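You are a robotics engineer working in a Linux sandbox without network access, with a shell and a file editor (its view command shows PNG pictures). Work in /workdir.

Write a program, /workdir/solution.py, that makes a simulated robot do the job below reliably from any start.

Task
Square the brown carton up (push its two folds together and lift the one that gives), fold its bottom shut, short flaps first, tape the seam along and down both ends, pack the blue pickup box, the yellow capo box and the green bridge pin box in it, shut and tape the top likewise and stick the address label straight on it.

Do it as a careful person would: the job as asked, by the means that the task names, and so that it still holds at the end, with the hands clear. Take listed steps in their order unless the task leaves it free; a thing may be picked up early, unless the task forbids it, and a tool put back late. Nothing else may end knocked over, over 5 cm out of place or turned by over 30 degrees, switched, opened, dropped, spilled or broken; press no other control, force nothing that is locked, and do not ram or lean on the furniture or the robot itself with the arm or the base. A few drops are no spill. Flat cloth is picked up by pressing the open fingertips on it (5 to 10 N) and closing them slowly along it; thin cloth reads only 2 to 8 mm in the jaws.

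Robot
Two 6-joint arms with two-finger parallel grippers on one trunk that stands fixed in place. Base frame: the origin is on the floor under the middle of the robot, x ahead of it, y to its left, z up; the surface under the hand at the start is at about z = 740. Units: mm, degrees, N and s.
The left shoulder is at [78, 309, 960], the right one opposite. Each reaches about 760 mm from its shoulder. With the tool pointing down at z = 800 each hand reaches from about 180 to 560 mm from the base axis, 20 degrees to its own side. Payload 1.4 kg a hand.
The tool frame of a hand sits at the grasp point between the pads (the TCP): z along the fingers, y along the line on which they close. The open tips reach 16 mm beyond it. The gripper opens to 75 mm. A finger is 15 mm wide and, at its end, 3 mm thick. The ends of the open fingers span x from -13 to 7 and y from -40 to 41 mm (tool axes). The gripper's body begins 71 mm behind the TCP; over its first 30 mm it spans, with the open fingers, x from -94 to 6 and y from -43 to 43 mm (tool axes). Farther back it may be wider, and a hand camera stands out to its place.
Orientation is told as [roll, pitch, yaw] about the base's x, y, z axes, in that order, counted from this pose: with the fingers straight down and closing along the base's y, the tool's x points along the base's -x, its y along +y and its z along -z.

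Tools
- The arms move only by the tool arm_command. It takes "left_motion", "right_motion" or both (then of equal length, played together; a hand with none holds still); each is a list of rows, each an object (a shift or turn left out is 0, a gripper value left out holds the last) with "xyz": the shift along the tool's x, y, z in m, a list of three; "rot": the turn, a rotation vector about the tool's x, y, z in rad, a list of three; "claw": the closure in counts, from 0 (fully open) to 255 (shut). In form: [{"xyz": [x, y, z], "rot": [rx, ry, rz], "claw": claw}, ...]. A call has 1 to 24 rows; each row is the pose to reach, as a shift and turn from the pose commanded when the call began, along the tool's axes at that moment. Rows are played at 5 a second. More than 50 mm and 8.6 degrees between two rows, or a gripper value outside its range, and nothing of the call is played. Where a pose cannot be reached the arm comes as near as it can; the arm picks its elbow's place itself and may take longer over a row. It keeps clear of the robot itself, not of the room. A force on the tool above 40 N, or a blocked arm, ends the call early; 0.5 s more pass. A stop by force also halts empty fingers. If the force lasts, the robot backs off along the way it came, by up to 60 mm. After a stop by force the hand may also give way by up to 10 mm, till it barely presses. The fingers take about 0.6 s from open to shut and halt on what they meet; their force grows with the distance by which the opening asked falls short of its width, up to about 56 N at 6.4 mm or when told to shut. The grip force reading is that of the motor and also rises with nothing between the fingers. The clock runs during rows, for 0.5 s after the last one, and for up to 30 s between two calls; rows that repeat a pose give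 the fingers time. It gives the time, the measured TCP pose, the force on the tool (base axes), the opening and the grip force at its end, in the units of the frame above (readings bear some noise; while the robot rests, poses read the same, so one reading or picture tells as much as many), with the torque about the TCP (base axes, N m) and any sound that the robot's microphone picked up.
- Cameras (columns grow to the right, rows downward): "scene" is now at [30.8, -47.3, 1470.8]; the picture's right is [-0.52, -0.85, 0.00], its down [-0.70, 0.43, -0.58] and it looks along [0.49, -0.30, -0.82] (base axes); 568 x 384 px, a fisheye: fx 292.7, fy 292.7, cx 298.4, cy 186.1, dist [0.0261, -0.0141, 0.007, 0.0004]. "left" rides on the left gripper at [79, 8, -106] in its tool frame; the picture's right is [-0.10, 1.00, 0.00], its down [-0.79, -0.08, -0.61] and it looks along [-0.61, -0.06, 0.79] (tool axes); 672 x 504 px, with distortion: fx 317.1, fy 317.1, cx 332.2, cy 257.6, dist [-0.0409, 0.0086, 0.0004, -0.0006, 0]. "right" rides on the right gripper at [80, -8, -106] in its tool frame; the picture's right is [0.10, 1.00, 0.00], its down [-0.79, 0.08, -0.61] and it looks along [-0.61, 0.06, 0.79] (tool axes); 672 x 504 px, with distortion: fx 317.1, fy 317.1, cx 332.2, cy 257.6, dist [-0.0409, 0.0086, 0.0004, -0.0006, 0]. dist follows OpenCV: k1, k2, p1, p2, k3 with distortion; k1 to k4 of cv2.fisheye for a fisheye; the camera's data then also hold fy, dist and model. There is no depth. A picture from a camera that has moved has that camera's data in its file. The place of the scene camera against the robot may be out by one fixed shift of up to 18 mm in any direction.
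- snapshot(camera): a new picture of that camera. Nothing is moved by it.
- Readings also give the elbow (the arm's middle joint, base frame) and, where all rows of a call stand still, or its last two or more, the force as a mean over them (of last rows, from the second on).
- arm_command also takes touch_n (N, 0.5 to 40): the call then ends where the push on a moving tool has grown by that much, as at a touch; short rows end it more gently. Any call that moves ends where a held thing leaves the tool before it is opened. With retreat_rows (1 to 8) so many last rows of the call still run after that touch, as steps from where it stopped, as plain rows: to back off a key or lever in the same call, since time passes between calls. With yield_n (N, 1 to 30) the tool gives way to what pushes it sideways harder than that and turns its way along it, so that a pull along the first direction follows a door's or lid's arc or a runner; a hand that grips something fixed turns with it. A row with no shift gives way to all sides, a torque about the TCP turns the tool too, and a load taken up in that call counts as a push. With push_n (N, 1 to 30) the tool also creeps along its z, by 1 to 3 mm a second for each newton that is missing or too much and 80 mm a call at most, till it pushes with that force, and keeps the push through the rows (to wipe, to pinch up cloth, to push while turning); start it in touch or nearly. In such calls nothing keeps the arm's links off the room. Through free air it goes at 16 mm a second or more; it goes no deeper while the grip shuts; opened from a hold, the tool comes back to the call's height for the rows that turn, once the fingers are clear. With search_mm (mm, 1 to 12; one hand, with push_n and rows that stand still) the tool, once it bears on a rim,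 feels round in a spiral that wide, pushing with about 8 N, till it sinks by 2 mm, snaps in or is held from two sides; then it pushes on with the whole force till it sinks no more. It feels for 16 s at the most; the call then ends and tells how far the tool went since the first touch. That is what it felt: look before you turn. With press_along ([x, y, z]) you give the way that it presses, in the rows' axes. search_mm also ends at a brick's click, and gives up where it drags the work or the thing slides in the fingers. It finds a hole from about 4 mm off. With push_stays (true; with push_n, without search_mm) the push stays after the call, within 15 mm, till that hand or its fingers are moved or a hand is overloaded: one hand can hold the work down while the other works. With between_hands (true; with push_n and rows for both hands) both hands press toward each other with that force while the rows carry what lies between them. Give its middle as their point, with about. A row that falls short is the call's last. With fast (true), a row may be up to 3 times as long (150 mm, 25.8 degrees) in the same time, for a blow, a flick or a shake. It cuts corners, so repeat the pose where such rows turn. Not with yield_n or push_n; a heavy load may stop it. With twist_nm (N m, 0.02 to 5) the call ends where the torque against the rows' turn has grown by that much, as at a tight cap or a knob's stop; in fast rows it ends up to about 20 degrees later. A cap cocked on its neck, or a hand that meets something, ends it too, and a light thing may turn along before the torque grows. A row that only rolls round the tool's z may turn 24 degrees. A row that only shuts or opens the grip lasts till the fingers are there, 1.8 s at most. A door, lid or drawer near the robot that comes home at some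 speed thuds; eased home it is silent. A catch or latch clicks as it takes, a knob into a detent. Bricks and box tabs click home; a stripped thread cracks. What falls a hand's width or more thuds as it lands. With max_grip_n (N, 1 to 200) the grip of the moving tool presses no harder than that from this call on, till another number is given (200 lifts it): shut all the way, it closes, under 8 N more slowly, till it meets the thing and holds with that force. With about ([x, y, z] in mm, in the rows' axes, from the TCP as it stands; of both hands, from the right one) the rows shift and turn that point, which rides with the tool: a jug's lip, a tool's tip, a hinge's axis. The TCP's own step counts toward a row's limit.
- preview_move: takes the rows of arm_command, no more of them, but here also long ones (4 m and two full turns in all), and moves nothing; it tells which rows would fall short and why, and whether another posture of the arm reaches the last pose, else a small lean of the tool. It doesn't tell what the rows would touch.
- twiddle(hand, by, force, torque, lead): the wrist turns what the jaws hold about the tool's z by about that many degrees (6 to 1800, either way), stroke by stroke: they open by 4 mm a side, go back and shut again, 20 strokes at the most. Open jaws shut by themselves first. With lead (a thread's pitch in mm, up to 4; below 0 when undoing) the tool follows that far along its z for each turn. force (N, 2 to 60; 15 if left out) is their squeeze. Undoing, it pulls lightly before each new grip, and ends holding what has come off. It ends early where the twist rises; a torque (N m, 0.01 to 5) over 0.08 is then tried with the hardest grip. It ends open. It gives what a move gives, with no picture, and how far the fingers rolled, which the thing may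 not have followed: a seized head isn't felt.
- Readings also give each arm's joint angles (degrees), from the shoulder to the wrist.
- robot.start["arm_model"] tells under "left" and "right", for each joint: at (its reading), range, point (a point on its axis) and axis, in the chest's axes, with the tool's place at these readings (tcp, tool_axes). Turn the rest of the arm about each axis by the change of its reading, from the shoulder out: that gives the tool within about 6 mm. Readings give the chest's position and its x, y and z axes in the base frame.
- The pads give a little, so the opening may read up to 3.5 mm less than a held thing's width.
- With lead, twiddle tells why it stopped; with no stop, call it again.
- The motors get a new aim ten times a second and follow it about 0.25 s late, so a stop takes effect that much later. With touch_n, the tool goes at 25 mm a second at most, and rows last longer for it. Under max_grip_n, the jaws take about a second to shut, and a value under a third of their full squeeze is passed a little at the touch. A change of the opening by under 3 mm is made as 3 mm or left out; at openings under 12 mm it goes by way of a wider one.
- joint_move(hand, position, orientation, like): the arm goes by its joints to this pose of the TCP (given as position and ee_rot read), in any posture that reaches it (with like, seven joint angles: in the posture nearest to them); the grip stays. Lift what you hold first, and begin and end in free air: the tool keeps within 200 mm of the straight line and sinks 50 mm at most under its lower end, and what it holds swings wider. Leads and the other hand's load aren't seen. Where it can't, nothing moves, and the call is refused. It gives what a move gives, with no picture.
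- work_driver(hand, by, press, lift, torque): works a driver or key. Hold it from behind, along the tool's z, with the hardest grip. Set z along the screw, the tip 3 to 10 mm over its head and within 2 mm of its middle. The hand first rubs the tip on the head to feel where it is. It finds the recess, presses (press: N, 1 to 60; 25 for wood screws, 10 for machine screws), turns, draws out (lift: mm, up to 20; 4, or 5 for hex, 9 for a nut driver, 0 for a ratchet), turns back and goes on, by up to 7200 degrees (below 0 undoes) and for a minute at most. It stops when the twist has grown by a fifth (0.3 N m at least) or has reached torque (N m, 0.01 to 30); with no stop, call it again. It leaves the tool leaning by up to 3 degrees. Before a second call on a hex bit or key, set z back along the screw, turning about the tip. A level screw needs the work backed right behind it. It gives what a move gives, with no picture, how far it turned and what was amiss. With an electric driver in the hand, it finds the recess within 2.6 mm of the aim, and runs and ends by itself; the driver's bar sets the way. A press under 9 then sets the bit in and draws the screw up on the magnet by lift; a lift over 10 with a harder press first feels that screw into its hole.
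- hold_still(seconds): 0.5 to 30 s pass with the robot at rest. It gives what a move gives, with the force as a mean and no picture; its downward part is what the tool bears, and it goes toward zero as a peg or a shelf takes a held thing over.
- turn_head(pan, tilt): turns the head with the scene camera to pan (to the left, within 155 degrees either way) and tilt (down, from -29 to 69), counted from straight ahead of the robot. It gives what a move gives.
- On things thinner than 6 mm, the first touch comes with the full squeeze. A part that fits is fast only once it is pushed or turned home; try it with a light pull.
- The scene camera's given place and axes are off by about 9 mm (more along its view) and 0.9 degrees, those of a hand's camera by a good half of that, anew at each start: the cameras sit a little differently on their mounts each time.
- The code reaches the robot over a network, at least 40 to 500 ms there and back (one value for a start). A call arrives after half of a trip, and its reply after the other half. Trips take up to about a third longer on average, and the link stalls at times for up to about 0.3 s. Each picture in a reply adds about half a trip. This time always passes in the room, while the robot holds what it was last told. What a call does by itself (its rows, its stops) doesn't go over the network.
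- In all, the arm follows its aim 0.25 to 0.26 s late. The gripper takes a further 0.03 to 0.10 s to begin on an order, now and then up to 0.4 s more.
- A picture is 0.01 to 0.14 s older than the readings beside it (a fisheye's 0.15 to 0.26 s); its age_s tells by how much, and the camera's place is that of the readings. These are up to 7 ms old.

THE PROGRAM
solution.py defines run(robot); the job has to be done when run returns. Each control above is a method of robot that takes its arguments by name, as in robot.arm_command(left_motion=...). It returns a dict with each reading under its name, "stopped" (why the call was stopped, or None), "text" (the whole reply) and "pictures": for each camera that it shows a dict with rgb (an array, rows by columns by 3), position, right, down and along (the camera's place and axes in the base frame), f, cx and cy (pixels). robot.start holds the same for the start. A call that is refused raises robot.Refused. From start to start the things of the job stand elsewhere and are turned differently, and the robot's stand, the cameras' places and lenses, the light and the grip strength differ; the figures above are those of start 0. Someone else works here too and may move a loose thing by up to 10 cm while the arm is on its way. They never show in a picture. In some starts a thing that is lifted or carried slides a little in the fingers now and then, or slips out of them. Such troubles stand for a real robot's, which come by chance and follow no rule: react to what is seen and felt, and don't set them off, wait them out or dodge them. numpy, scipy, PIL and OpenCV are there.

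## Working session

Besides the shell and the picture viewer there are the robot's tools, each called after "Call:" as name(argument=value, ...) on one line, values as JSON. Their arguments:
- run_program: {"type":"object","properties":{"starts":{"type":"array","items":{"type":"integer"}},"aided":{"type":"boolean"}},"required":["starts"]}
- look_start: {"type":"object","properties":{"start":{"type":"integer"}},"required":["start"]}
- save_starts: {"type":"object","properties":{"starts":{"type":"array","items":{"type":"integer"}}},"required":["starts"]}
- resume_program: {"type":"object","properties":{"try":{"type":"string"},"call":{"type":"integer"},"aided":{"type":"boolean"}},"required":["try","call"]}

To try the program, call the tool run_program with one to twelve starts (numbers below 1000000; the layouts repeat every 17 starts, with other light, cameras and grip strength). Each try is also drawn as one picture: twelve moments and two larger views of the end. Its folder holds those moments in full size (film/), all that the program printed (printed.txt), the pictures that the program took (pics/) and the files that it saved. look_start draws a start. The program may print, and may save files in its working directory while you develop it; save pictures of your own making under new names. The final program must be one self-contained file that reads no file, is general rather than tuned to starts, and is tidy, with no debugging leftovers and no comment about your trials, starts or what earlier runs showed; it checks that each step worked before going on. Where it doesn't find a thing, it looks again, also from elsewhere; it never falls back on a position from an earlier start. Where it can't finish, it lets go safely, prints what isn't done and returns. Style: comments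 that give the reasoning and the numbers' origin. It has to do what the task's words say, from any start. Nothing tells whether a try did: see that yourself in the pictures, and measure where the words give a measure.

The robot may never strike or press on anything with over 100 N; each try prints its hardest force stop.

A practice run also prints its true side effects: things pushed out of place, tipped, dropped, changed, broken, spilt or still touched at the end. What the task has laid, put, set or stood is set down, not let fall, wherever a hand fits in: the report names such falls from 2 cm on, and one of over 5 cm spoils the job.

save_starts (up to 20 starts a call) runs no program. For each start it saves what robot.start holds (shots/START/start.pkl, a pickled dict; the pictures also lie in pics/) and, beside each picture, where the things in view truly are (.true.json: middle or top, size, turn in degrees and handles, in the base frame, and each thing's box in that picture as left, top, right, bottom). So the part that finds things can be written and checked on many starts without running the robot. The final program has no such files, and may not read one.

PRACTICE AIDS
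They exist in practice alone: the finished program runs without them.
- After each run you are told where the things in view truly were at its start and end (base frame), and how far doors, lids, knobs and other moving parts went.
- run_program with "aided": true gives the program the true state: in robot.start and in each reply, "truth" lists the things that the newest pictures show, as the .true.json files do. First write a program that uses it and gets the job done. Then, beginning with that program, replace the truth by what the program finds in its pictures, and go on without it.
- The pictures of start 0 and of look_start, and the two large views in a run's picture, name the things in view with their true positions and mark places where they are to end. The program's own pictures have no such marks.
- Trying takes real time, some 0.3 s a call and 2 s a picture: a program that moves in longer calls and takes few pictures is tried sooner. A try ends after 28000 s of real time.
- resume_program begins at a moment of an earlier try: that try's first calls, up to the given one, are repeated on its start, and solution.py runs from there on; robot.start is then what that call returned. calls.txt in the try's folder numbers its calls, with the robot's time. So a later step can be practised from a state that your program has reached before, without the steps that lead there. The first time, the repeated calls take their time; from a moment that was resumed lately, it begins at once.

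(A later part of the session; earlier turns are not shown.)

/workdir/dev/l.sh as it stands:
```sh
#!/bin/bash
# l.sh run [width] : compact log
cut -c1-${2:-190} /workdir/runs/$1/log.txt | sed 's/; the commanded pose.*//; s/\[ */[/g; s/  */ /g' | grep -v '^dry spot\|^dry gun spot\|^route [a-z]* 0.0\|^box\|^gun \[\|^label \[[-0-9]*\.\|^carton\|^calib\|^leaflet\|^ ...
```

Call:
run_program(starts=[81,66,55,63,75,78,68,69], aided=true)

```text
start 81: the program ran to its end; ended at 1597 s after 933 calls; force stops 0; side effects: none; picture: runs/107_start81/film.png
truly, at the start (base frame, mm): brown carton middle [409.0, -154.0, 742.0], turned -91.0 degrees; blue pickup box middle [358.0, 119.0, 758.0], turned 36.0 degrees; brown carton inside top [365.0, -153.0, 818.0], turned -91.0 degrees; yellow capo box middle [583.0, -3.0, 754.0], turned -87.0 degrees; green bridge pin box middle [501.0, 22.0, 753.0], turned -139.0 degrees; address label middle [693.0, 100.0, 815.0], turned -56.0 degrees; brown carton front bottom flap middle [320.0, -152.0, 742.0], turned to 0.0 degrees (shut 90.0, open 0.0); brown carton left bottom flap middle [325.0, -117.0, 748.0], turned to 0.0 degrees (shut 90.0, open 0.0); brown carton back bottom flap middle [317.0, -302.0, 751.0], turned to 0.0 degrees (shut 90.0, open 0.0); brown carton left wall middle [410.0, -119.0, 748.0], turned to 2.0 degrees (shut 90.0, open 0.0); knurled brass nut middle [356.0, 400.0, 756.0], turned -90.0 degrees; brown carton back wall middle [406.0, -304.0, 751.0], turned to 178.0 degrees (shut 90.0, open 0.0); knurled brass nut middle [356.0, 350.0, 756.0], turned -90.0 degrees; nut rail middle [356.0, 350.0, 747.0], turned -90.0 degrees; chrome dome knob middle [410.0, 410.0, 749.0],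 turned -90.0 degrees; knurled brass nut middle [356.0, 300.0, 756.0], turned -90.0 degrees
truly, at the end (base frame, mm): brown carton middle [495.0, -179.0, 792.0], turned -58.0 degrees; address label middle [433.0, -225.0, 845.0], turned -149.0 degrees; brown carton back top flap middle [400.0, -246.0, 843.0], turned to 90.2 degrees (shut 90.0, open 0.0); brown carton back wall middle [368.0, -266.0, 792.0], turned to 92.5 degrees (shut 90.0, open 0.0); brown carton right top flap middle [469.0, -286.0, 839.0], turned to 89.9 degrees (shut 90.0, open 0.0); brown carton left top flap middle [393.0, -159.0, 837.0], turned to 92.6 degrees (shut 90.0, open 0.0); brown carton front top flap middle [462.0, -199.0, 843.0], turned to 90.2 degrees (shut 90.0, open 0.0); brown carton right wall middle [491.0, -317.0, 792.0], turned to 87.5 degrees (shut 90.0, open 0.0); brown carton back bottom flap middle [400.0, -246.0, 742.0], turned to 90.0 degrees (shut 90.0, open 0.0); brown carton left wall middle [371.0, -128.0, 792.0], turned to 87.5 degrees (shut 90.0, open 0.0); knurled brass nut middle [356.0, 300.0, 756.0], turned -90.0 degrees; chrome dome knob middle [410.0, 290.0, 749.0], turned -90.0 degrees; red tape gun middle [484.0, -540.0, 769.0], turned 8.0 degrees; knurled brass nut middle [356.0, 350.0, 756.0], turned -90.0 degrees; new potentiometer middle [463.0, 281.0, 758.0], turned -90.0 degrees; nut rail middle [356.0, 350.0, 747.0], turned -90.0 degrees
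truly, parts that move: brown carton front bottom flap turns from 90 (shut) to 0 (open) degrees: 0 at the start, -2.7 to 90.3 on the way, 89.9 at the end; brown carton left bottom flap turns from 90 (shut) to 0 (open) degrees: 0 at the start, 0 to 164.6 on the way, 89.7 at the end; brown carton back bottom flap turns from 90 (shut) to 0 (open) degrees: 0 at the start, -13.7 to 90.3 on the way, 90 at the end; brown carton left wall turns from 90 (shut) to 0 (open) degrees: 2 at the start, 2 to 135 on the way, 87.5 at the end; brown carton back wall turns from 90 (shut) to 0 (open) degrees: 178 at the start, 45 to 178 on the way, 92.5 at the end; brown carton left top flap turns from 90 (shut) to 0 (open) degrees: 0 at the start, 0 to 165.8 on the way, 92.6 at the end; brown carton front top flap turns from 90 (shut) to 0 (open) degrees: 0 at the start, -4.2 to 90.4 on the way, 90.2 at the end; brown carton back top flap turns from 90 (shut) to 0 (open) degrees: 0 at the start, -0.2 to 90.3 on the way, 90.2 at the end
END None

start 66: the program ran to its end; ended at 2035 s after 1099 calls; force stops 0; side effects: none; picture: runs/107_start66/film.png
truly, at the start (base frame, mm): brown carton middle [468.0, -122.0, 742.0], turned -87.0 degrees; blue pickup box middle [350.0, 36.0, 758.0], turned -111.0 degrees; brown carton inside top [424.0, -124.0, 818.0], turned -87.0 degrees; yellow capo box middle [468.0, 64.0, 754.0], turned 122.0 degrees; green bridge pin box middle [558.0, 87.0, 753.0], turned -106.0 degrees; address label middle [715.0, 46.0, 815.0], turned -61.0 degrees; brown carton back bottom flap middle [386.0, -276.0, 751.0], turned to 0.0 degrees (shut 90.0, open 0.0); brown carton front bottom flap middle [379.0, -126.0, 742.0], turned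 to 0.0 degrees (shut 90.0, open 0.0); brown carton back wall middle [475.0, -272.0, 751.0], turned to 178.0 degrees (shut 90.0, open 0.0); brown carton left bottom flap middle [382.0, -91.0, 748.0], turned to 0.0 degrees (shut 90.0, open 0.0); knurled brass nut middle [356.0, 250.0, 756.0], turned -90.0 degrees; brown carton left wall middle [466.0, -87.0, 748.0], turned to 2.0 degrees (shut 90.0, open 0.0); chrome dome knob middle [410.0, 240.0, 749.0], turned -90.0 degrees; knurled brass nut middle [356.0, 300.0, 756.0], turned -90.0 degrees; brown carton back top flap middle [564.0, -268.0, 751.0], turned to 0.0 degrees (shut 90.0, open 0.0); new potentiometer middle [463.0, 231.0, 758.0], turned -90.0 degrees
truly, at the end (base frame, mm): brown carton middle [492.0, -180.0, 792.0], turned -58.0 degrees; address label middle [435.0, -222.0, 845.0], turned -147.0 degrees; brown carton back top flap middle [398.0, -248.0, 843.0], turned to 90.1 degrees (shut 90.0, open 0.0); brown carton back wall middle [366.0, -268.0, 792.0], turned to 92.6 degrees (shut 90.0, open 0.0); brown carton right top flap middle [467.0, -287.0, 839.0], turned to 89.8 degrees (shut 90.0, open 0.0); brown carton left top flap middle [391.0, -161.0, 837.0], turned to 93.7 degrees (shut 90.0, open 0.0); brown carton front top flap middle [460.0, -201.0, 843.0], turned to 90.1 degrees (shut 90.0, open 0.0); brown carton right wall middle [489.0, -319.0, 792.0], turned to 87.4 degrees (shut 90.0, open 0.0); brown carton left wall middle [369.0, -130.0, 792.0], turned to 87.4 degrees (shut 90.0, open 0.0); knurled brass nut middle [356.0, 250.0, 756.0], turned -90.0 degrees; chrome dome knob middle [410.0, 240.0, 749.0], turned -90.0 degrees; knurled brass nut middle [356.0, 300.0, 756.0], turned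 -90.0 degrees; nut rail middle [356.0, 300.0, 747.0], turned -90.0 degrees; new potentiometer middle [463.0, 231.0, 758.0], turned -90.0 degrees; chrome dome knob middle [410.0, 300.0, 749.0], turned -90.0 degrees; knurled brass nut middle [356.0, 350.0, 756.0], turned -90.0 degrees
truly, parts that move: brown carton back bottom flap turns from 90 (shut) to 0 (open) degrees: 0 at the start, -15 to 90.3 on the way, 90 at the end; brown carton front bottom flap turns from 90 (shut) to 0 (open) degrees: 0 at the start, -3.2 to 90.3 on the way, 89.9 at the end; brown carton back wall turns from 90 (shut) to 0 (open) degrees: 178 at the start, 45 to 178 on the way, 92.6 at the end; brown carton left bottom flap turns from 90 (shut) to 0 (open) degrees: 0 at the start, 0 to 165 on the way, 89.7 at the end; brown carton left wall turns from 90 (shut) to 0 (open) degrees: 2 at the start, 2 to 135 on the way, 87.4 at the end; brown carton back top flap turns from 90 (shut) to 0 (open) degrees: 0 at the start, -0.4 to 90.4 on the way, 90.1 at the end; brown carton left top flap turns from 90 (shut) to 0 (open) degrees: 0 at the start, 0 to 166.6 on the way, 93.7 at the end; brown carton front top flap turns from 90 (shut) to 0 (open) degrees: 0 at the start, -4.4 to 90.3 on the way, 90.1 at the end
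stopped in row 2 (right hand): the arm was blocked; the commanded pose is now the measured one; letting go and looking again
END None

start 55: the program ran to its end; ended at 2101 s after 947 calls; force stops 0; side effects: none; picture: runs/107_start55/film.png
truly, at the start (base frame, mm): brown carton middle [376.0, -22.0, 742.0], turned -88.0 degrees; blue pickup box middle [379.0, 268.0, 758.0], turned -40.0 degrees; brown carton inside top [332.0, -23.0, 818.0], turned -88.0 degrees; yellow capo box middle [353.0, 152.0, 754.0], turned -171.0 degrees; green bridge pin box middle [542.0, 133.0, 753.0], turned -126.0 degrees; address label middle [647.0, 232.0, 815.0], turned -104.0 degrees; brown carton front bottom flap middle [288.0, -25.0, 742.0], turned to 0.0 degrees (shut 90.0, open 0.0); brown carton left bottom flap middle [291.0, 11.0, 748.0], turned to 0.0 degrees (shut 90.0, open 0.0); brown carton left wall middle [375.0, 13.0, 748.0], turned to 2.0 degrees (shut 90.0, open 0.0); brown carton back bottom flap middle [292.0, -174.0, 751.0], turned to 0.0 degrees (shut 90.0, open 0.0); knurled brass nut middle [306.0, 400.0, 756.0], turned -90.0 degrees; chrome dome knob middle [360.0, 390.0, 749.0], turned -90.0 degrees; brown carton back wall middle [381.0, -172.0, 751.0], turned to 178.0 degrees (shut 90.0, open 0.0); new potentiometer middle [413.0, 381.0, 758.0], turned -90.0 degrees; knurled brass nut middle [306.0, 450.0, 756.0], turned -90.0 degrees; brown carton left top flap middle [460.0, 15.0, 748.0], turned to 0.0 degrees (shut 90.0, open 0.0)
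truly, at the end (base frame, mm): brown carton middle [495.0, -159.0, 792.0], turned -58.0 degrees; address label middle [429.0, -205.0, 845.0], turned -148.0 degrees; brown carton back top flap middle [400.0, -226.0, 843.0], turned to 90.1 degrees (shut 90.0, open 0.0); brown carton back wall middle [368.0, -246.0, 792.0], turned to 92.6 degrees (shut 90.0, open 0.0); brown carton right top flap middle [469.0, -266.0, 837.0], turned to 93.7 degrees (shut 90.0, open 0.0); brown carton left top flap middle [394.0, -139.0, 837.0], turned to 93.7 degrees (shut 90.0, open 0.0); brown carton front top flap middle [462.0, -180.0, 843.0], turned to 90.2 degrees (shut 90.0, open 0.0); brown carton right wall middle [491.0, -298.0, 792.0], turned to 87.4 degrees (shut 90.0, open 0.0); brown carton back bottom flap middle [400.0, -226.0, 742.0], turned to 90.0 degrees (shut 90.0, open 0.0); brown carton left wall middle [372.0, -108.0, 792.0], turned to 87.4 degrees (shut 90.0, open 0.0); bass side tuner middle [331.0, -600.0, 766.0], turned -90.0 degrees; treble side tuner middle [405.0, -600.0, 766.0], turned -90.0 degrees; bass side tuner middle [331.0, -655.0, 766.0], turned -90.0 degrees; treble side tuner middle [405.0, -655.0, 766.0], turned -90.0 degrees; red tape gun middle [566.0, -436.0, 769.0], turned -11.0 degrees; knurled brass nut middle [306.0, 400.0, 756.0], turned -90.0 degrees
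truly, parts that move: brown carton front bottom flap turns from 90 (shut) to 0 (open) degrees: 0 at the start, -2.8 to 90.4 on the way, 89.9 at the end; brown carton left bottom flap turns from 90 (shut) to 0 (open) degrees: 0 at the start, 0 to 167.3 on the way, 89.7 at the end; brown carton left wall turns from 90 (shut) to 0 (open) degrees: 2 at the start, 2 to 135 on the way, 87.4 at the end; brown carton back bottom flap turns from 90 (shut) to 0 (open) degrees: 0 at the start, -15.1 to 90.3 on the way, 90 at the end; brown carton back wall turns from 90 (shut) to 0 (open) degrees: 178 at the start, 45 to 178 on the way, 92.6 at the end; brown carton left top flap turns from 90 (shut) to 0 (open) degrees: 0 at the start, 0 to 166.7 on the way, 93.7 at the end; brown carton front top flap turns from 90 (shut) to 0 (open) degrees: 0 at the start, -3.9 to 90.4 on the way, 90.2 at the end; brown carton back top flap turns from 90 (shut) to 0 (open) degrees: 0 at the start, 0 to 90.4 on the way, 90.1 at the end
END None

start 63: the program ran to its end; ended at 1947 s after 937 calls; force stops 0; side effects: none; picture: runs/107_start63/film.png
truly, at the start (base frame, mm): brown carton middle [431.0, -73.0, 742.0], turned -81.0 degrees; blue pickup box middle [359.0, 181.0, 758.0], turned -84.0 degrees; brown carton inside top [387.0, -80.0, 818.0], turned -81.0 degrees; yellow capo box middle [439.0, 126.0, 754.0], turned -92.0 degrees; green bridge pin box middle [531.0, 121.0, 753.0], turned 115.0 degrees; address label middle [653.0, 153.0, 815.0], turned -55.0 degrees; brown carton front bottom flap middle [343.0, -87.0, 742.0], turned to 0.0 degrees (shut 90.0, open 0.0); brown carton left bottom flap middle [341.0, -52.0, 748.0], turned to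 0.0 degrees (shut 90.0, open 0.0); brown carton back bottom flap middle [368.0, -235.0, 751.0], turned to 0.0 degrees (shut 90.0, open 0.0); brown carton left wall middle [425.0, -38.0, 748.0], turned to 2.0 degrees (shut 90.0, open 0.0); brown carton back wall middle [455.0, -221.0, 751.0], turned to 178.0 degrees (shut 90.0, open 0.0); brown carton left top flap middle [509.0, -24.0, 748.0], turned to 0.0 degrees (shut 90.0, open 0.0); knurled brass nut middle [356.0, 350.0, 756.0], turned -90.0 degrees; brown carton front top flap middle [518.0, -58.0, 742.0], turned to 0.0 degrees (shut 90.0, open 0.0); brown carton back top flap middle [543.0, -206.0, 751.0], turned to 0.0 degrees (shut 90.0, open 0.0); chrome dome knob middle [410.0, 340.0, 749.0], turned -90.0 degrees
truly, at the end (base frame, mm): brown carton middle [480.0, -183.0, 792.0], turned -59.0 degrees; address label middle [415.0, -231.0, 845.0], turned -149.0 degrees; brown carton back top flap middle [384.0, -247.0, 843.0], turned to 90.1 degrees (shut 90.0, open 0.0); brown carton back wall middle [351.0, -267.0, 792.0], turned to 92.2 degrees (shut 90.0, open 0.0); brown carton right top flap middle [453.0, -289.0, 837.0], turned to 92.8 degrees (shut 90.0, open 0.0); brown carton left top flap middle [379.0, -161.0, 837.0], turned to 93.1 degrees (shut 90.0, open 0.0); brown carton front top flap middle [447.0, -203.0, 843.0], turned to 90.2 degrees (shut 90.0, open 0.0); brown carton right wall middle [473.0, -321.0, 792.0], turned to 87.8 degrees (shut 90.0, open 0.0); brown carton left wall middle [358.0, -129.0, 792.0], turned to 87.8 degrees (shut 90.0, open 0.0); red tape gun middle [510.0, -444.0, 769.0], turned 19.0 degrees; knurled brass nut middle [356.0, 350.0, 756.0], turned -90.0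 degrees; chrome dome knob middle [410.0, 340.0, 749.0], turned -90.0 degrees; bass side tuner middle [382.0, -650.0, 766.0], turned -90.0 degrees; new potentiometer middle [463.0, 331.0, 758.0], turned -90.0 degrees; knurled brass nut middle [356.0, 400.0, 756.0], turned -90.0 degrees; treble side tuner middle [455.0, -650.0, 766.0], turned -90.0 degrees
truly, parts that move: brown carton front bottom flap turns from 90 (shut) to 0 (open) degrees: 0 at the start, -2.8 to 90.4 on the way, 89.9 at the end; brown carton left bottom flap turns from 90 (shut) to 0 (open) degrees: 0 at the start, 0 to 164.1 on the way, 89.7 at the end; brown carton back bottom flap turns from 90 (shut) to 0 (open) degrees: 0 at the start, -16.3 to 90.3 on the way, 90 at the end; brown carton left wall turns from 90 (shut) to 0 (open) degrees: 2 at the start, 2 to 135 on the way, 87.8 at the end; brown carton back wall turns from 90 (shut) to 0 (open) degrees: 178 at the start, 45 to 178 on the way, 92.2 at the end; brown carton left top flap turns from 90 (shut) to 0 (open) degrees: 0 at the start, 0 to 166.3 on the way, 93.1 at the end; brown carton front top flap turns from 90 (shut) to 0 (open) degrees: 0 at the start, -3.5 to 90.4 on the way, 90.2 at the end; brown carton back top flap turns from 90 (shut) to 0 (open) degrees: 0 at the start, 0 to 90.4 on the way, 90.1 at the end
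END None

start 75: the program ran to its end; ended at 2070 s after 1100 calls; force stops 0; side effects: none; picture: runs/107_start75/film.png
truly, at the start (base frame, mm): brown carton middle [533.0, -175.0, 742.0], turned -90.0 degrees; blue pickup box middle [392.0, 131.0, 758.0], turned -91.0 degrees; brown carton inside top [488.0, -175.0, 818.0], turned -90.0 degrees; yellow capo box middle [533.0, 129.0, 754.0], turned 176.0 degrees; green bridge pin box middle [631.0, 43.0, 753.0], turned 80.0 degrees; address label middle [728.0, 50.0, 815.0], turned -90.0 degrees; brown carton left bottom flap middle [448.0, -140.0, 748.0], turned to 0.0 degrees (shut 90.0, open 0.0); knurled brass nut middle [406.0, 350.0, 756.0], turned -90.0 degrees; brown carton front bottom flap middle [444.0, -175.0, 742.0], turned to 0.0 degrees (shut 90.0, open 0.0); chrome dome knob middle [460.0, 360.0, 749.0], turned -90.0 degrees; knurled brass nut middle [406.0, 300.0, 756.0], turned -90.0 degrees; nut rail middle [406.0, 300.0, 747.0], turned -90.0 degrees; new potentiometer middle [513.0, 367.0, 758.0], turned -90.0 degrees; chrome dome knob middle [460.0, 300.0, 749.0], turned -90.0 degrees; brown carton left wall middle [533.0, -140.0, 748.0], turned to 2.0 degrees (shut 90.0, open 0.0); brown carton back bottom flap middle [444.0, -325.0, 751.0], turned to 0.0 degrees (shut 90.0, open 0.0)
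truly, at the end (base frame, mm): brown carton middle [545.0, -136.0, 792.0], turned -55.0 degrees; address label middle [486.0, -183.0, 845.0], turned -144.0 degrees; brown carton back top flap middle [455.0, -207.0, 843.0], turned to 90.1 degrees (shut 90.0, open 0.0); brown carton back wall middle [424.0, -229.0, 792.0], turned to 92.5 degrees (shut 90.0, open 0.0); brown carton right top flap middle [526.0, -244.0, 839.0], turned to 89.9 degrees (shut 90.0, open 0.0); brown carton left top flap middle [443.0, -121.0, 837.0], turned to 92.7 degrees (shut 90.0, open 0.0); knurled brass nut middle [406.0, 250.0, 756.0], turned -90.0 degrees; brown carton front top flap middle [514.0, -158.0, 843.0], turned to 90.2 degrees (shut 90.0, open 0.0); brown carton right wall middle [549.0, -274.0, 792.0], turned to 87.5 degrees (shut 90.0, open 0.0); brown carton back bottom flap middle [455.0, -207.0, 742.0], turned to 90.0 degrees (shut 90.0, open 0.0); knurled brass nut middle [406.0, 300.0, 756.0], turned -90.0 degrees; brown carton left wall middle [420.0, -91.0, 792.0], turned to 87.5 degrees (shut 90.0, open 0.0); chrome dome knob middle [460.0, 240.0, 749.0], turned -90.0 degrees; nut rail middle [406.0, 300.0, 747.0], turned -90.0 degrees; knurled brass nut middle [406.0, 350.0, 756.0], turned -90.0 degrees; chrome dome knob middle [460.0, 300.0, 749.0], turned -90.0 degrees
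truly, parts that move: brown carton left bottom flap turns from 90 (shut) to 0 (open) degrees: 0 at the start, 0 to 166.6 on the way, 89.7 at the end; brown carton front bottom flap turns from 90 (shut) to 0 (open) degrees: 0 at the start, -2.2 to 90.4 on the way, 89.9 at the end; brown carton left wall turns from 90 (shut) to 0 (open) degrees: 2 at the start, 2 to 135 on the way, 87.5 at the end; brown carton back bottom flap turns from 90 (shut) to 0 (open) degrees: 0 at the start, -13.8 to 90.3 on the way, 90 at the end; brown carton left top flap turns from 90 (shut) to 0 (open) degrees: 0 at the start, -1.8 to 166 on the way, 92.7 at the end; brown carton right bottom flap turns from 90 (shut) to 0 (open) degrees: -0 at the start, -0 to 164.6 on the way, 89.7 at the end; brown carton front top flap turns from 90 (shut) to 0 (open) degrees: 0 at the start, -4.9 to 90.4 on the way, 90.2 at the end; brown carton back wall turns from 90 (shut) to 0 (open) degrees: 178 at the start, 45 to 178 on the way, 92.5 at the end
no way to move the carton; letting go and looking again
no way to turn the carton; letting go and looking again
no way to turn the carton; letting go and looking again
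the yellow capo box is not where it was; letting go and looking again
END None

start 78: the program ran to its end; ended at 1021 s after 564 calls; force stops 0; side effects: order carton back top is still touched; picture: runs/107_start78/film.png
truly, at the start (base frame, mm): brown carton middle [533.0, -157.0, 742.0], turned -113.0 degrees; blue pickup box middle [406.0, 76.0, 758.0], turned -62.0 degrees; brown carton inside top [492.0, -140.0, 818.0], turned -113.0 degrees; yellow capo box middle [536.0, 53.0, 754.0], turned 124.0 degrees; green bridge pin box middle [639.0, 44.0, 753.0], turned 71.0 degrees; address label middle [728.0, 29.0, 815.0], turned -95.0 degrees; knurled brass nut middle [406.0, 300.0, 756.0], turned -90.0 degrees; brown carton back bottom flap middle [393.0, -261.0, 751.0], turned to 0.0 degrees (shut 90.0, open 0.0); brown carton front bottom flap middle [451.0, -123.0, 742.0], turned to 0.0 degrees (shut 90.0, open 0.0); chrome dome knob middle [460.0, 310.0, 749.0], turned -90.0 degrees; knurled brass nut middle [406.0, 250.0, 756.0], turned -90.0 degrees; brown carton left bottom flap middle [469.0, -92.0, 748.0], turned to 0.0 degrees (shut 90.0, open 0.0); nut rail middle [406.0, 250.0, 747.0], turned -90.0 degrees; chrome dome knob middle [460.0, 250.0, 749.0], turned -90.0 degrees; new potentiometer middle [513.0, 317.0, 758.0], turned -90.0 degrees; knurled brass nut middle [406.0, 200.0, 756.0], turned -90.0 degrees
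truly, at the end (base frame, mm): brown carton middle [382.0, -206.0, 818.0], turned -64.0 degrees; blue pickup box middle [296.0, -262.0, 742.0], turned 117.0 degrees; brown carton inside top [343.0, -243.0, 747.0], turned -64.0 degrees; yellow capo box middle [536.0, 53.0, 754.0], turned 124.0 degrees; green bridge pin box middle [639.0, 44.0, 753.0], turned 71.0 degrees; address label middle [728.0, 29.0, 815.0], turned -95.0 degrees; brown carton right top flap middle [333.0, -344.0, 887.0], turned to -1.0 degrees (shut 90.0, open 0.0); brown carton front top flap middle [342.0, -206.0, 897.0], turned to -1.0 degrees (shut 90.0, open 0.0); brown carton back top flap middle [224.0, -284.0, 835.0], turned to 0.6 degrees (shut 90.0, open 0.0); brown carton right wall middle [372.0, -343.0, 812.0], turned to 88.2 degrees (shut 90.0, open 0.0); brown carton left top flap middle [236.0, -147.0, 838.0], turned to -0.1 degrees (shut 90.0, open 0.0); brown carton back wall middle [265.0, -284.0, 756.0], turned to 91.8 degrees (shut 90.0, open 0.0); brown carton right bottom flap middle [376.0, -310.0, 761.0], turned to 89.7 degrees (shut 90.0, open 0.0); brown carton front bottom flap middle [376.0, -224.0, 757.0], turned to 89.4 degrees (shut 90.0, open 0.0); brown carton back bottom flap middle [318.0, -265.0, 727.0], turned to 89.4 degrees (shut 90.0, open 0.0); brown carton left wall middle [275.0, -147.0, 763.0], turned to 88.2 degrees (shut 90.0, open 0.0)
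truly, parts that move: brown carton back bottom flap turns from 90 (shut) to 0 (open) degrees: 0 at the start, -14.6 to 90.4 on the way, 89.4 at the end; brown carton front bottom flap turns from 90 (shut) to 0 (open) degrees: 0 at the start, -4 to 90.4 on the way, 89.4 at the end; brown carton left bottom flap turns from 90 (shut) to 0 (open) degrees: 0 at the start, 0 to 165.6 on the way, 89.9 at the end; brown carton left wall turns from 90 (shut) to 0 (open) degrees: 2 at the start, 2 to 135 on the way, 88.2 at the end; brown carton right bottom flap turns from 90 (shut) to 0 (open) degrees: -0 at the start, -0 to 163.7 on the way, 89.7 at the end; brown carton back wall turns from 90 (shut) to 0 (open) degrees: 178 at the start, 45 to 178 on the way, 91.8 at the end; brown carton back top flap turns from 90 (shut) to 0 (open) degrees: 0 at the start, 0 to 3.5 on the way, 0.6 at the end; brown carton right wall turns from 90 (shut) to 0 (open) degrees: 2 at the start, 2 to 135 on the way, 88.2 at the end
the carton can't be seen; letting go and looking again
the carton can't be seen; letting go and looking again
the carton can't be seen; letting go and looking again
the carton can't be seen; letting go and looking again
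the carton can't be seen; letting go and looking again
END get its hands free

start 68: the program ran to its end; ended at 1636 s after 970 calls; force stops 0; side effects: none; picture: runs/107_start68/film.png
truly, at the start (base frame, mm): brown carton middle [316.0, -141.0, 742.0], turned -73.0 degrees; blue pickup box middle [301.0, 97.0, 758.0], turned 33.0 degrees; brown carton inside top [274.0, -154.0, 818.0], turned -73.0 degrees; yellow capo box middle [437.0, 114.0, 754.0], turned 108.0 degrees; green bridge pin box middle [465.0, 1.0, 753.0], turned -165.0 degrees; address label middle [571.0, 99.0, 815.0], turned -75.0 degrees; brown carton back wall middle [361.0, -284.0, 751.0], turned to 178.0 degrees (shut 90.0, open 0.0); brown carton back top flap middle [446.0, -257.0, 751.0], turned to 0.0 degrees (shut 90.0, open 0.0); brown carton front top flap middle [401.0, -114.0, 742.0], turned to 0.0 degrees (shut 90.0, open 0.0); brown carton left wall middle [306.0, -107.0, 748.0], turned to 2.0 degrees (shut 90.0, open 0.0); brown carton left top flap middle [387.0, -82.0, 748.0], turned to 0.0 degrees (shut 90.0, open 0.0); brown carton back bottom flap middle [276.0, -310.0, 751.0], turned to 0.0 degrees (shut 90.0, open 0.0); brown carton front bottom flap middle [232.0, -167.0, 742.0], turned to 0.0 degrees (shut 90.0, open 0.0); brown carton left bottom flap middle [225.0, -132.0, 748.0], turned to 0.0 degrees (shut 90.0, open 0.0); chrome dome knob middle [310.0, 240.0, 749.0], turned -90.0 degrees; new potentiometer middle [363.0, 231.0, 758.0], turned -90.0 degrees
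truly, at the end (base frame, mm): brown carton middle [484.0, -176.0, 792.0], turned -58.0 degrees; address label middle [425.0, -219.0, 845.0], turned -148.0 degrees; brown carton back top flap middle [390.0, -243.0, 843.0], turned to 90.1 degrees (shut 90.0, open 0.0); brown carton back wall middle [358.0, -264.0, 792.0], turned to 92.6 degrees (shut 90.0, open 0.0); brown carton right top flap middle [459.0, -283.0, 839.0], turned to 89.9 degrees (shut 90.0, open 0.0); brown carton left top flap middle [383.0, -157.0, 838.0], turned to 91.5 degrees (shut 90.0, open 0.0); brown carton front top flap middle [452.0, -197.0, 843.0], turned to 90.2 degrees (shut 90.0, open 0.0); brown carton right wall middle [481.0, -315.0, 792.0], turned to 87.4 degrees (shut 90.0, open 0.0); brown carton back bottom flap middle [390.0, -243.0, 742.0], turned to 90.0 degrees (shut 90.0, open 0.0); knurled brass nut middle [256.0, 250.0, 756.0], turned -90.0 degrees; chrome dome knob middle [310.0, 240.0, 749.0], turned -90.0 degrees; brown carton left wall middle [361.0, -125.0, 792.0], turned to 87.4 degrees (shut 90.0, open 0.0); new potentiometer middle [363.0, 231.0, 758.0], turned -90.0 degrees; knurled brass nut middle [256.0, 300.0, 756.0], turned -90.0 degrees; cream coil cover middle [422.0, 230.0, 749.0], turned -90.0 degrees; chrome dome knob middle [310.0, 300.0, 749.0], turned -90.0 degrees
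truly, parts that move: brown carton back wall turns from 90 (shut) to 0 (open) degrees: 178 at the start, 45 to 178 on the way, 92.6 at the end; brown carton back top flap turns from 90 (shut) to 0 (open) degrees: 0 at the start, -1 to 90.3 on the way, 90.1 at the end; brown carton front top flap turns from 90 (shut) to 0 (open) degrees: 0 at the start, -3.3 to 90.3 on the way, 90.2 at the end; brown carton left wall turns from 90 (shut) to 0 (open) degrees: 2 at the start, 2 to 135 on the way, 87.4 at the end; brown carton left top flap turns from 90 (shut) to 0 (open) degrees: 0 at the start, 0 to 166 on the way, 91.5 at the end; brown carton back bottom flap turns from 90 (shut) to 0 (open) degrees: 0 at the start, -14.2 to 90.3 on the way, 90 at the end; brown carton front bottom flap turns from 90 (shut) to 0 (open) degrees: 0 at the start, -2.7 to 90.3 on the way, 89.9 at the end; brown carton left bottom flap turns from 90 (shut) to 0 (open) degrees: 0 at the start, 0 to 163.2 on the way, 89.7 at the end
no way to move the green bridge pin box; letting go and looking again
END None

start 69: the program ran to its end; ended at 1579 s after 891 calls; force stops 0; side effects: none; picture: runs/107_start69/film.png
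truly, at the start (base frame, mm): blue pickup box middle [223.0, 50.0, 758.0], turned -92.0 degrees; brown carton inside top [325.0, -210.0, 818.0], turned -93.0 degrees; yellow capo box middle [308.0, 50.0, 754.0], turned -89.0 degrees; green bridge pin box middle [411.0, 80.0, 753.0], turned -6.0 degrees; address label middle [528.0, 50.0, 815.0], turned -90.0 degrees; new potentiometer middle [313.0, 367.0, 758.0], turned -90.0 degrees; chrome dome knob middle [260.0, 360.0, 749.0], turned -90.0 degrees; knurled brass nut middle [206.0, 350.0, 756.0], turned -90.0 degrees; bare single coil middle [372.0, 345.0, 749.0], turned -90.0 degrees; new potentiometer middle [313.0, 299.0, 758.0], turned -90.0 degrees; chrome dome knob middle [260.0, 300.0, 749.0], turned -90.0 degrees; knurled brass nut middle [206.0, 300.0, 756.0], turned -90.0 degrees; nut rail middle [206.0, 300.0, 747.0], turned -90.0 degrees; bare single coil middle [430.0, 345.0, 749.0], turned -90.0 degrees; chrome dome knob middle [260.0, 240.0, 749.0], turned -90.0 degrees; knurled brass nut middle [206.0, 250.0, 756.0], turned -90.0 degrees
truly, at the end (base frame, mm): brown carton middle [484.0, -178.0, 792.0], turned -58.0 degrees; address label middle [423.0, -220.0, 845.0], turned -149.0 degrees; brown carton back top flap middle [390.0, -245.0, 843.0], turned to 90.1 degrees (shut 90.0, open 0.0); brown carton back wall middle [357.0, -265.0, 792.0], turned to 92.6 degrees (shut 90.0, open 0.0); brown carton right top flap middle [458.0, -285.0, 839.0], turned to 89.9 degrees (shut 90.0, open 0.0); brown carton left top flap middle [383.0, -158.0, 838.0], turned to 92.1 degrees (shut 90.0, open 0.0); brown carton front top flap middle [452.0, -199.0, 843.0], turned to 90.2 degrees (shut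 90.0, open 0.0); brown carton right wall middle [480.0, -317.0, 792.0], turned to 87.4 degrees (shut 90.0, open 0.0); new potentiometer middle [313.0, 231.0, 758.0], turned -90.0 degrees; brown carton left wall middle [361.0, -127.0, 792.0], turned to 87.4 degrees (shut 90.0, open 0.0); chrome dome knob middle [260.0, 240.0, 749.0], turned -90.0 degrees; red tape gun middle [356.0, -559.0, 769.0], turned 2.0 degrees; knurled brass nut middle [206.0, 250.0, 756.0], turned -90.0 degrees; cream coil cover middle [372.0, 230.0, 749.0], turned -90.0 degrees; chrome dome knob middle [260.0, 300.0, 749.0], turned -90.0 degrees; new potentiometer middle [313.0, 299.0, 758.0], turned -90.0 degrees
truly, parts that move: brown carton back bottom flap turns from 90 (shut) to 0 (open) degrees: 0 at the start, -13.5 to 90.3 on the way, 90 at the end; brown carton back wall turns from 90 (shut) to 0 (open) degrees: 178 at the start, 45 to 178 on the way, 92.6 at the end; brown carton left bottom flap turns from 90 (shut) to 0 (open) degrees: 0 at the start, 0 to 164.8 on the way, 89.7 at the end; brown carton left wall turns from 90 (shut) to 0 (open) degrees: 2 at the start, 2 to 135 on the way, 87.4 at the end; brown carton left top flap turns from 90 (shut) to 0 (open) degrees: 0 at the start, -1.4 to 165.8 on the way, 92.1 at the end; brown carton front bottom flap turns from 90 (shut) to 0 (open) degrees: 0 at the start, -3.4 to 90.3 on the way, 89.9 at the end; brown carton front top flap turns from 90 (shut) to 0 (open) degrees: 0 at the start, -4.3 to 90.3 on the way, 90.2 at the end; brown carton back top flap turns from 90 (shut) to 0 (open) degrees: 0 at the start, -0.2 to 90.3 on the way, 90.1 at the end
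END None
```

```bash
cd /workdir && ls runs | tail -20 && dev/l.sh 107_start78 220 | tail -120
```

```text
105_start58
105_start60
105_start61
105_start64
106_start48
106_start49
106_start50
106_start52
106_start53
106_start59
106_start62
106_start77
107_start55
107_start63
107_start66
107_start68
107_start69
107_start75
107_start78
107_start81
 (2, 9, 2) ahead 4.7 [-6 3 -2] [-1 7 4] 12.5
 (11, 11, 1) ahead 3.4 [-4 2 -2] [1 3 1] 11.9
 (22, 14, 4) ahead 3.3 [-6 1 -1] [3 1 3] 11.9
 (36, 10, 2) ahead 1.7 [-4 2 -2] [4 1 -1] 12.2
 (88, 3, 2) ahead -0.1 [-8 3 -22] [5 -3 1] 12.5
 (133, 5, 3) ahead -5.8 [-11 -1 -14] [-1 -12 10] 12.5
 (92, 0, 10) ahead 4.3 [-3 -1 -10] [-3 4 2] 12.8
 103 watch [490 -255 818] y-118 r0 sq87 BB-4 | err [1 3 0] [0 0 0] sq0 
== 103 stand the carton up #1 (232 s)
 106 close [489 -258 818] y-117 r0 sq87 BB-3 BT-3 LB5 | err [-1 1 -1] [0 0 1] sq0 
 124 watch [430 -153 866] y-87 r270 sq86 BB-4 BT-3 | err [2 1 0] [0 0 0] sq0 
== 124 fold the right bottom flap #1 (259 s)
 127 close [428 -154 868] y-87 r270 sq86 BB-3 BT-3 | err [0 -1 2] [0 0 0] sq-0 
 135 close [427 -153 868] y-86 r270 sq85 BB-3 BT-3 | err [-2 1 2] [0 0 0] sq-0 
 138 push l err [11 3 -1] F [-2 0 1] r err [-37 -11 8] F [4 2 -9]
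 139 push l err [10 3 0] F [-2 0 1] r err [-26 -8 8] F [3 2 -8]
 140 push l err [11 3 -1] F [-1 2 0] r err [-6 -6 -6] F [0 -1 -1]
 depth -33
 141 push l err [12 5 -1] F [-2 4 -1] r err [-1 -5 -2] F [0 -3 -2]
 142 push r err [1 -1 -3] F [0 0 1]
 150 watch [442 -149 867] y-85 r270 sq88 RB77 BB-7 BT-3 | err [1 1 0] [0 0 0] sq0 
== 150 fold the left bottom flap #1 (301 s)
choose fold a short flap 0.29 [] station 3/8 room 32 q[40 40 63 56 64 23] gap -2 to 20 [352 -154 954] by [7 -26 -45 0] other0 54 other1 67
 153 close [440 -148 867] y-85 r270 sq87 RB77 BB-7 BT-3 | err [-1 1 0] [0 0 0] sq-0 
choose fold a short flap 0.29 [] station 3/8 room 32 q[40 40 63 56 64 23] gap -2 to 20 [352 -154 954] by [7 -26 -45 0] other0 54 other1 67
 166 close [435 -157 865] y-87 r270 sq88 FB-4 RB73 BB-6 BT-3 | err [2 -2 -3] [0 1 0] sq0 
 172 push l err [-14 0 -4] F [2 0 -4] r err [3 0 2] F [-1 1 0]
 173 push l err [-13 2 1] F [2 -1 -4] r err [5 0 2] F [-1 0 0]
 174 push l err [6 9 -3] F [0 0 -4] r err [-4 -4 2] F [0 -2 -1]
 depth -30
 175 push l err [18 -5 19] F [-2 4 -5] r err [-4 -5 2] F [0 -5 0]
 176 push l err [-1 1 -2] F [0 0 0]
 188 watch [434 -233 867] y-86 r270 sq87 RB77 BB-7 BT-3 LB91 | err [1 1 1] [0 0 0] sq-0 
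== 188 crease the left bottom flap #1 (355 s)
 191 close [434 -234 867] y-86 r270 sq87 FB-3 RB78 BB-8 BT-3 LB90 | err [1 0 1] [0 0 0] sq-1 
 196 astride r err [-8 -4 -8] F [0 0 -2]
198 STOP stopped in row 3 (right hand): the held thing left the tool
 207 watch [435 -229 867] y-89 r270 sq87 RB77 BB-7 BT-3 LB100 | err [1 2 1] [0 0 0] sq-0 TRUE LB108
== 207 crease the right bottom flap #1 (374 s)
 210 close [434 -230 867] y-89 r270 sq87 RB76 BB-5 BT-3 LB107 | err [1 1 0] [0 0 0] sq0 
 216 astride r err [-6 -1 -6] F [0 0 -3]
 225 watch [434 -232 867] y-86 r270 sq87 RB94 BB-6 BT-3 LB92 | err [1 1 1] [0 0 0] sq0 
== 225 fold the back bottom flap #1 (401 s)
 228 close [433 -233 865] y-86 r270 sq88 RB91 BB-5 BT-3 LB89 | err [0 0 -2] [0 0 0] sq0 
 237 rolled l err [3 2 9] F [2 -4 -7]
 244 watch [439 -221 867] y-82 r270 sq88 RB87 BB42 BT-3 LB91 | err [2 1 0] [0 0 0] sq-0 
== 244 fold the front bottom flap #1 (432 s)
recheck 0.66 [-2. -0.3 0.1]
 247 close [437 -221 867] y-82 r270 sq88 RB86 BB40 BT-3 LB88 | err [0 1 0] [0 0 0] sq-0 
 253 rolled l err [3 3 2] F [0 -2 -7]
 263 watch [472 -186 867] y-55 r270 sq88 FB42 RB87 BB41 BT-3 LB92 | err [2 2 1] [0 0 0] sq-0 
== 263 tape the bottom #1 (463 s)
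 267 gun gun err [-1 -4 7]
seize gun 22.0 53.4
 281 in hand taken centre [1 0 -7] handle [2 1 -7] tilt 0 0 w 22.0
ways up 16 [0.]
 held [0.1 -1.2 1.4 0.2] 0.86
 287 in hand upright centre [9 0 -3] handle [8 1 -4] tilt 90 90 w 22.0
 290 close [470 -186 868] y-55 r270 sq88 FB41 RB86 BB41 BT-3 LB89 | err [-1 2 1] [0 0 0] sq-1 
 300 shut l err [1 0 -4] F [1 -1 -13]
 held [-0.1 -0.3 0.1 0. ] 0.86
 305 roll [-182 -5 2] err [1 -1 1] w 22.0 L [1 0 -4] 0
 306 roll [-144 -5 6] err [4 -3 -2] w 22.0 L [0 -2 -4] 1
 307 roll [-104 0 0 12] err [0 1 1] w 22.0 L [1 -1 -4] 2
 held [0. 0. -0.1 -0. ] 0.86
 309 roll [-104 0 2] err [-2 4 5] w 22.0 L [1 -1 -4] 3
 310 roll [-104 0 2] err [2 0 0] w 22.0 L [1 -1 -4] 3
 311 roll [-10 0 7] err [-8 -4 -3] w 22.0 L [1 -1 -4] 5
 held [0. -0.1 -0. -0. ] 0.87
 316 roll [104 35 7] err [-6 -7 -5] w 22.0 L [0 1 0] 12
 317 roll [104 46 0 5] err [1 -1 1] w 22.0 L [0 1 0] 12
 held [0. -0. 0.1 0. ] 0.82
 324 roll [104 46 2] err [3 0 -4] w 22.0 L [0 1 0] 12
 325 roll [104 46 2] err [2 2 0] w 22.0 L [0 1 0] 12
 333 roll [147 46 0 6] err [0 0 0] w 22.0 L [-1 1 -8] 12
 held [-0. -0.1 -0.2 -0.2] 0.92
 340 roll [147 46 2] err [-2 1 2] w 22.0 L [-1 1 -8] 13
 341 roll [187 46 5] err [-5 3 10] w 22.0 L [0 0 -8] 14
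342 TEXT ['heard: snap']
 342 roll [187 33 5] err [-4 6 10] w 22.0 L [0 0 -8] 15
 343 roll [187 44 0 8] err [2 0 -2] w 22.0 L [0 0 -8] 15
 held [0.1 -0.5 0.5 0.1] 0.83
 held [-0. 0.1 0. 0.2] 0.77
 357 in hand back centre [3 3 -9] handle [3 3 -9] tilt 0 0 w 22.0
 368 watch [474 -187 867] y-53 r270 sq87 FB82 RB88 BB86 BT-3 LB88 | err [1 2 0] [0 0 0] sq-1 TRUE FB90
 tape 6 6
 tape 42 42
 tape 6 6
tape [1.0, 1.0, 1.0] [True, True, True] Counter({'rip': 14, 'snap': 1})
 374 watch [473 -188 867] y-53 r270 sq87 FB90 RB90 BB90 BT-3 LB90 | err [0 2 1] [0 0 0] sq-1 
== 374 turn the carton from 270 to 90 degrees #1 (632 s)
 379 close [473 -188 868] y-53 r270 sq88 FB90 RB90 BB90 BT-3 LB90 | err [0 2 2] [0 0 0] sq-0 
 392 watch [354 -238 793] y-57 r90 sq88 FB90 RB90 BB90 LB90 | err [1 1 1] [0 0 0] sq0 
== 392 pack the blue pickup box #1 (659 s)
 396 blue pickup box err [0 0 0]
seize blue pickup box 51.6 26.9
 409 close [353 -240 794] y-57 r90 sq88 FB90 RB90 BB90 LB90 | err [0 -1 2] [0 0 0] sq-0 
above [-2. -1.7 0.2]
down [-1. 0.1 1.1]
 423 close [352 -240 794] y-57 r90 sq89 FB90 RB90 BB90 LB90 | err [0 -2 1] [0 0 0] sq0 
 423 blue pickup box err [-1 -1 -2] in carton [0 -29 -6] yaw 180 tilt 0 age 0
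 427 watch [354 -238 793] y-57 r90 sq88 FB90 RB90 BB90 LB90 | err [1 1 1] [0 0 0] sq0 
== 427 make room #1 (700 s)
 430 close [352 -239 794] y-57 r90 sq88 FB90 RB90 BB90 LB90 | err [0 0 1] [0 0 0] sq-0 
 430 blue pickup box err [-1 1 -4] in carton [1 -29 -5] yaw 180 tilt 0 age 0
434 TEXT ['the right forearm leant on something, up to 5 N']
435 TEXT ['the right forearm leant on something, up to 5 N']
436 TEXT ['the right forearm leant on something, up to 5 N']
437 TEXT ['the right forearm leant on something, up to 6 N']
438 TEXT ['the right forearm leant on something, up to 6 N']
recheck 0.19 [-9. -5.4 -1.6]
 441 close [352 -239 794] y-57 r90 sq88 FB90 RB90 BB90 LB90 | err [26 6 5] [0 25 1] sq-0 
 441 blue pickup box err [-5 -2 13] in carton [-4 -46 53] yaw 179 tilt 25 age 0
463 TROUBLE the carton can't be seen
488 TROUBLE the carton can't be seen
513 TROUBLE the carton can't be seen
538 TROUBLE the carton can't be seen
564 TROUBLE the carton can't be seen
END get its hands free 564 994 clock 1020.8
label [-17 21 -461] yaw -37.84283331322854 0 [76.0, 114.0, 0.0]
```

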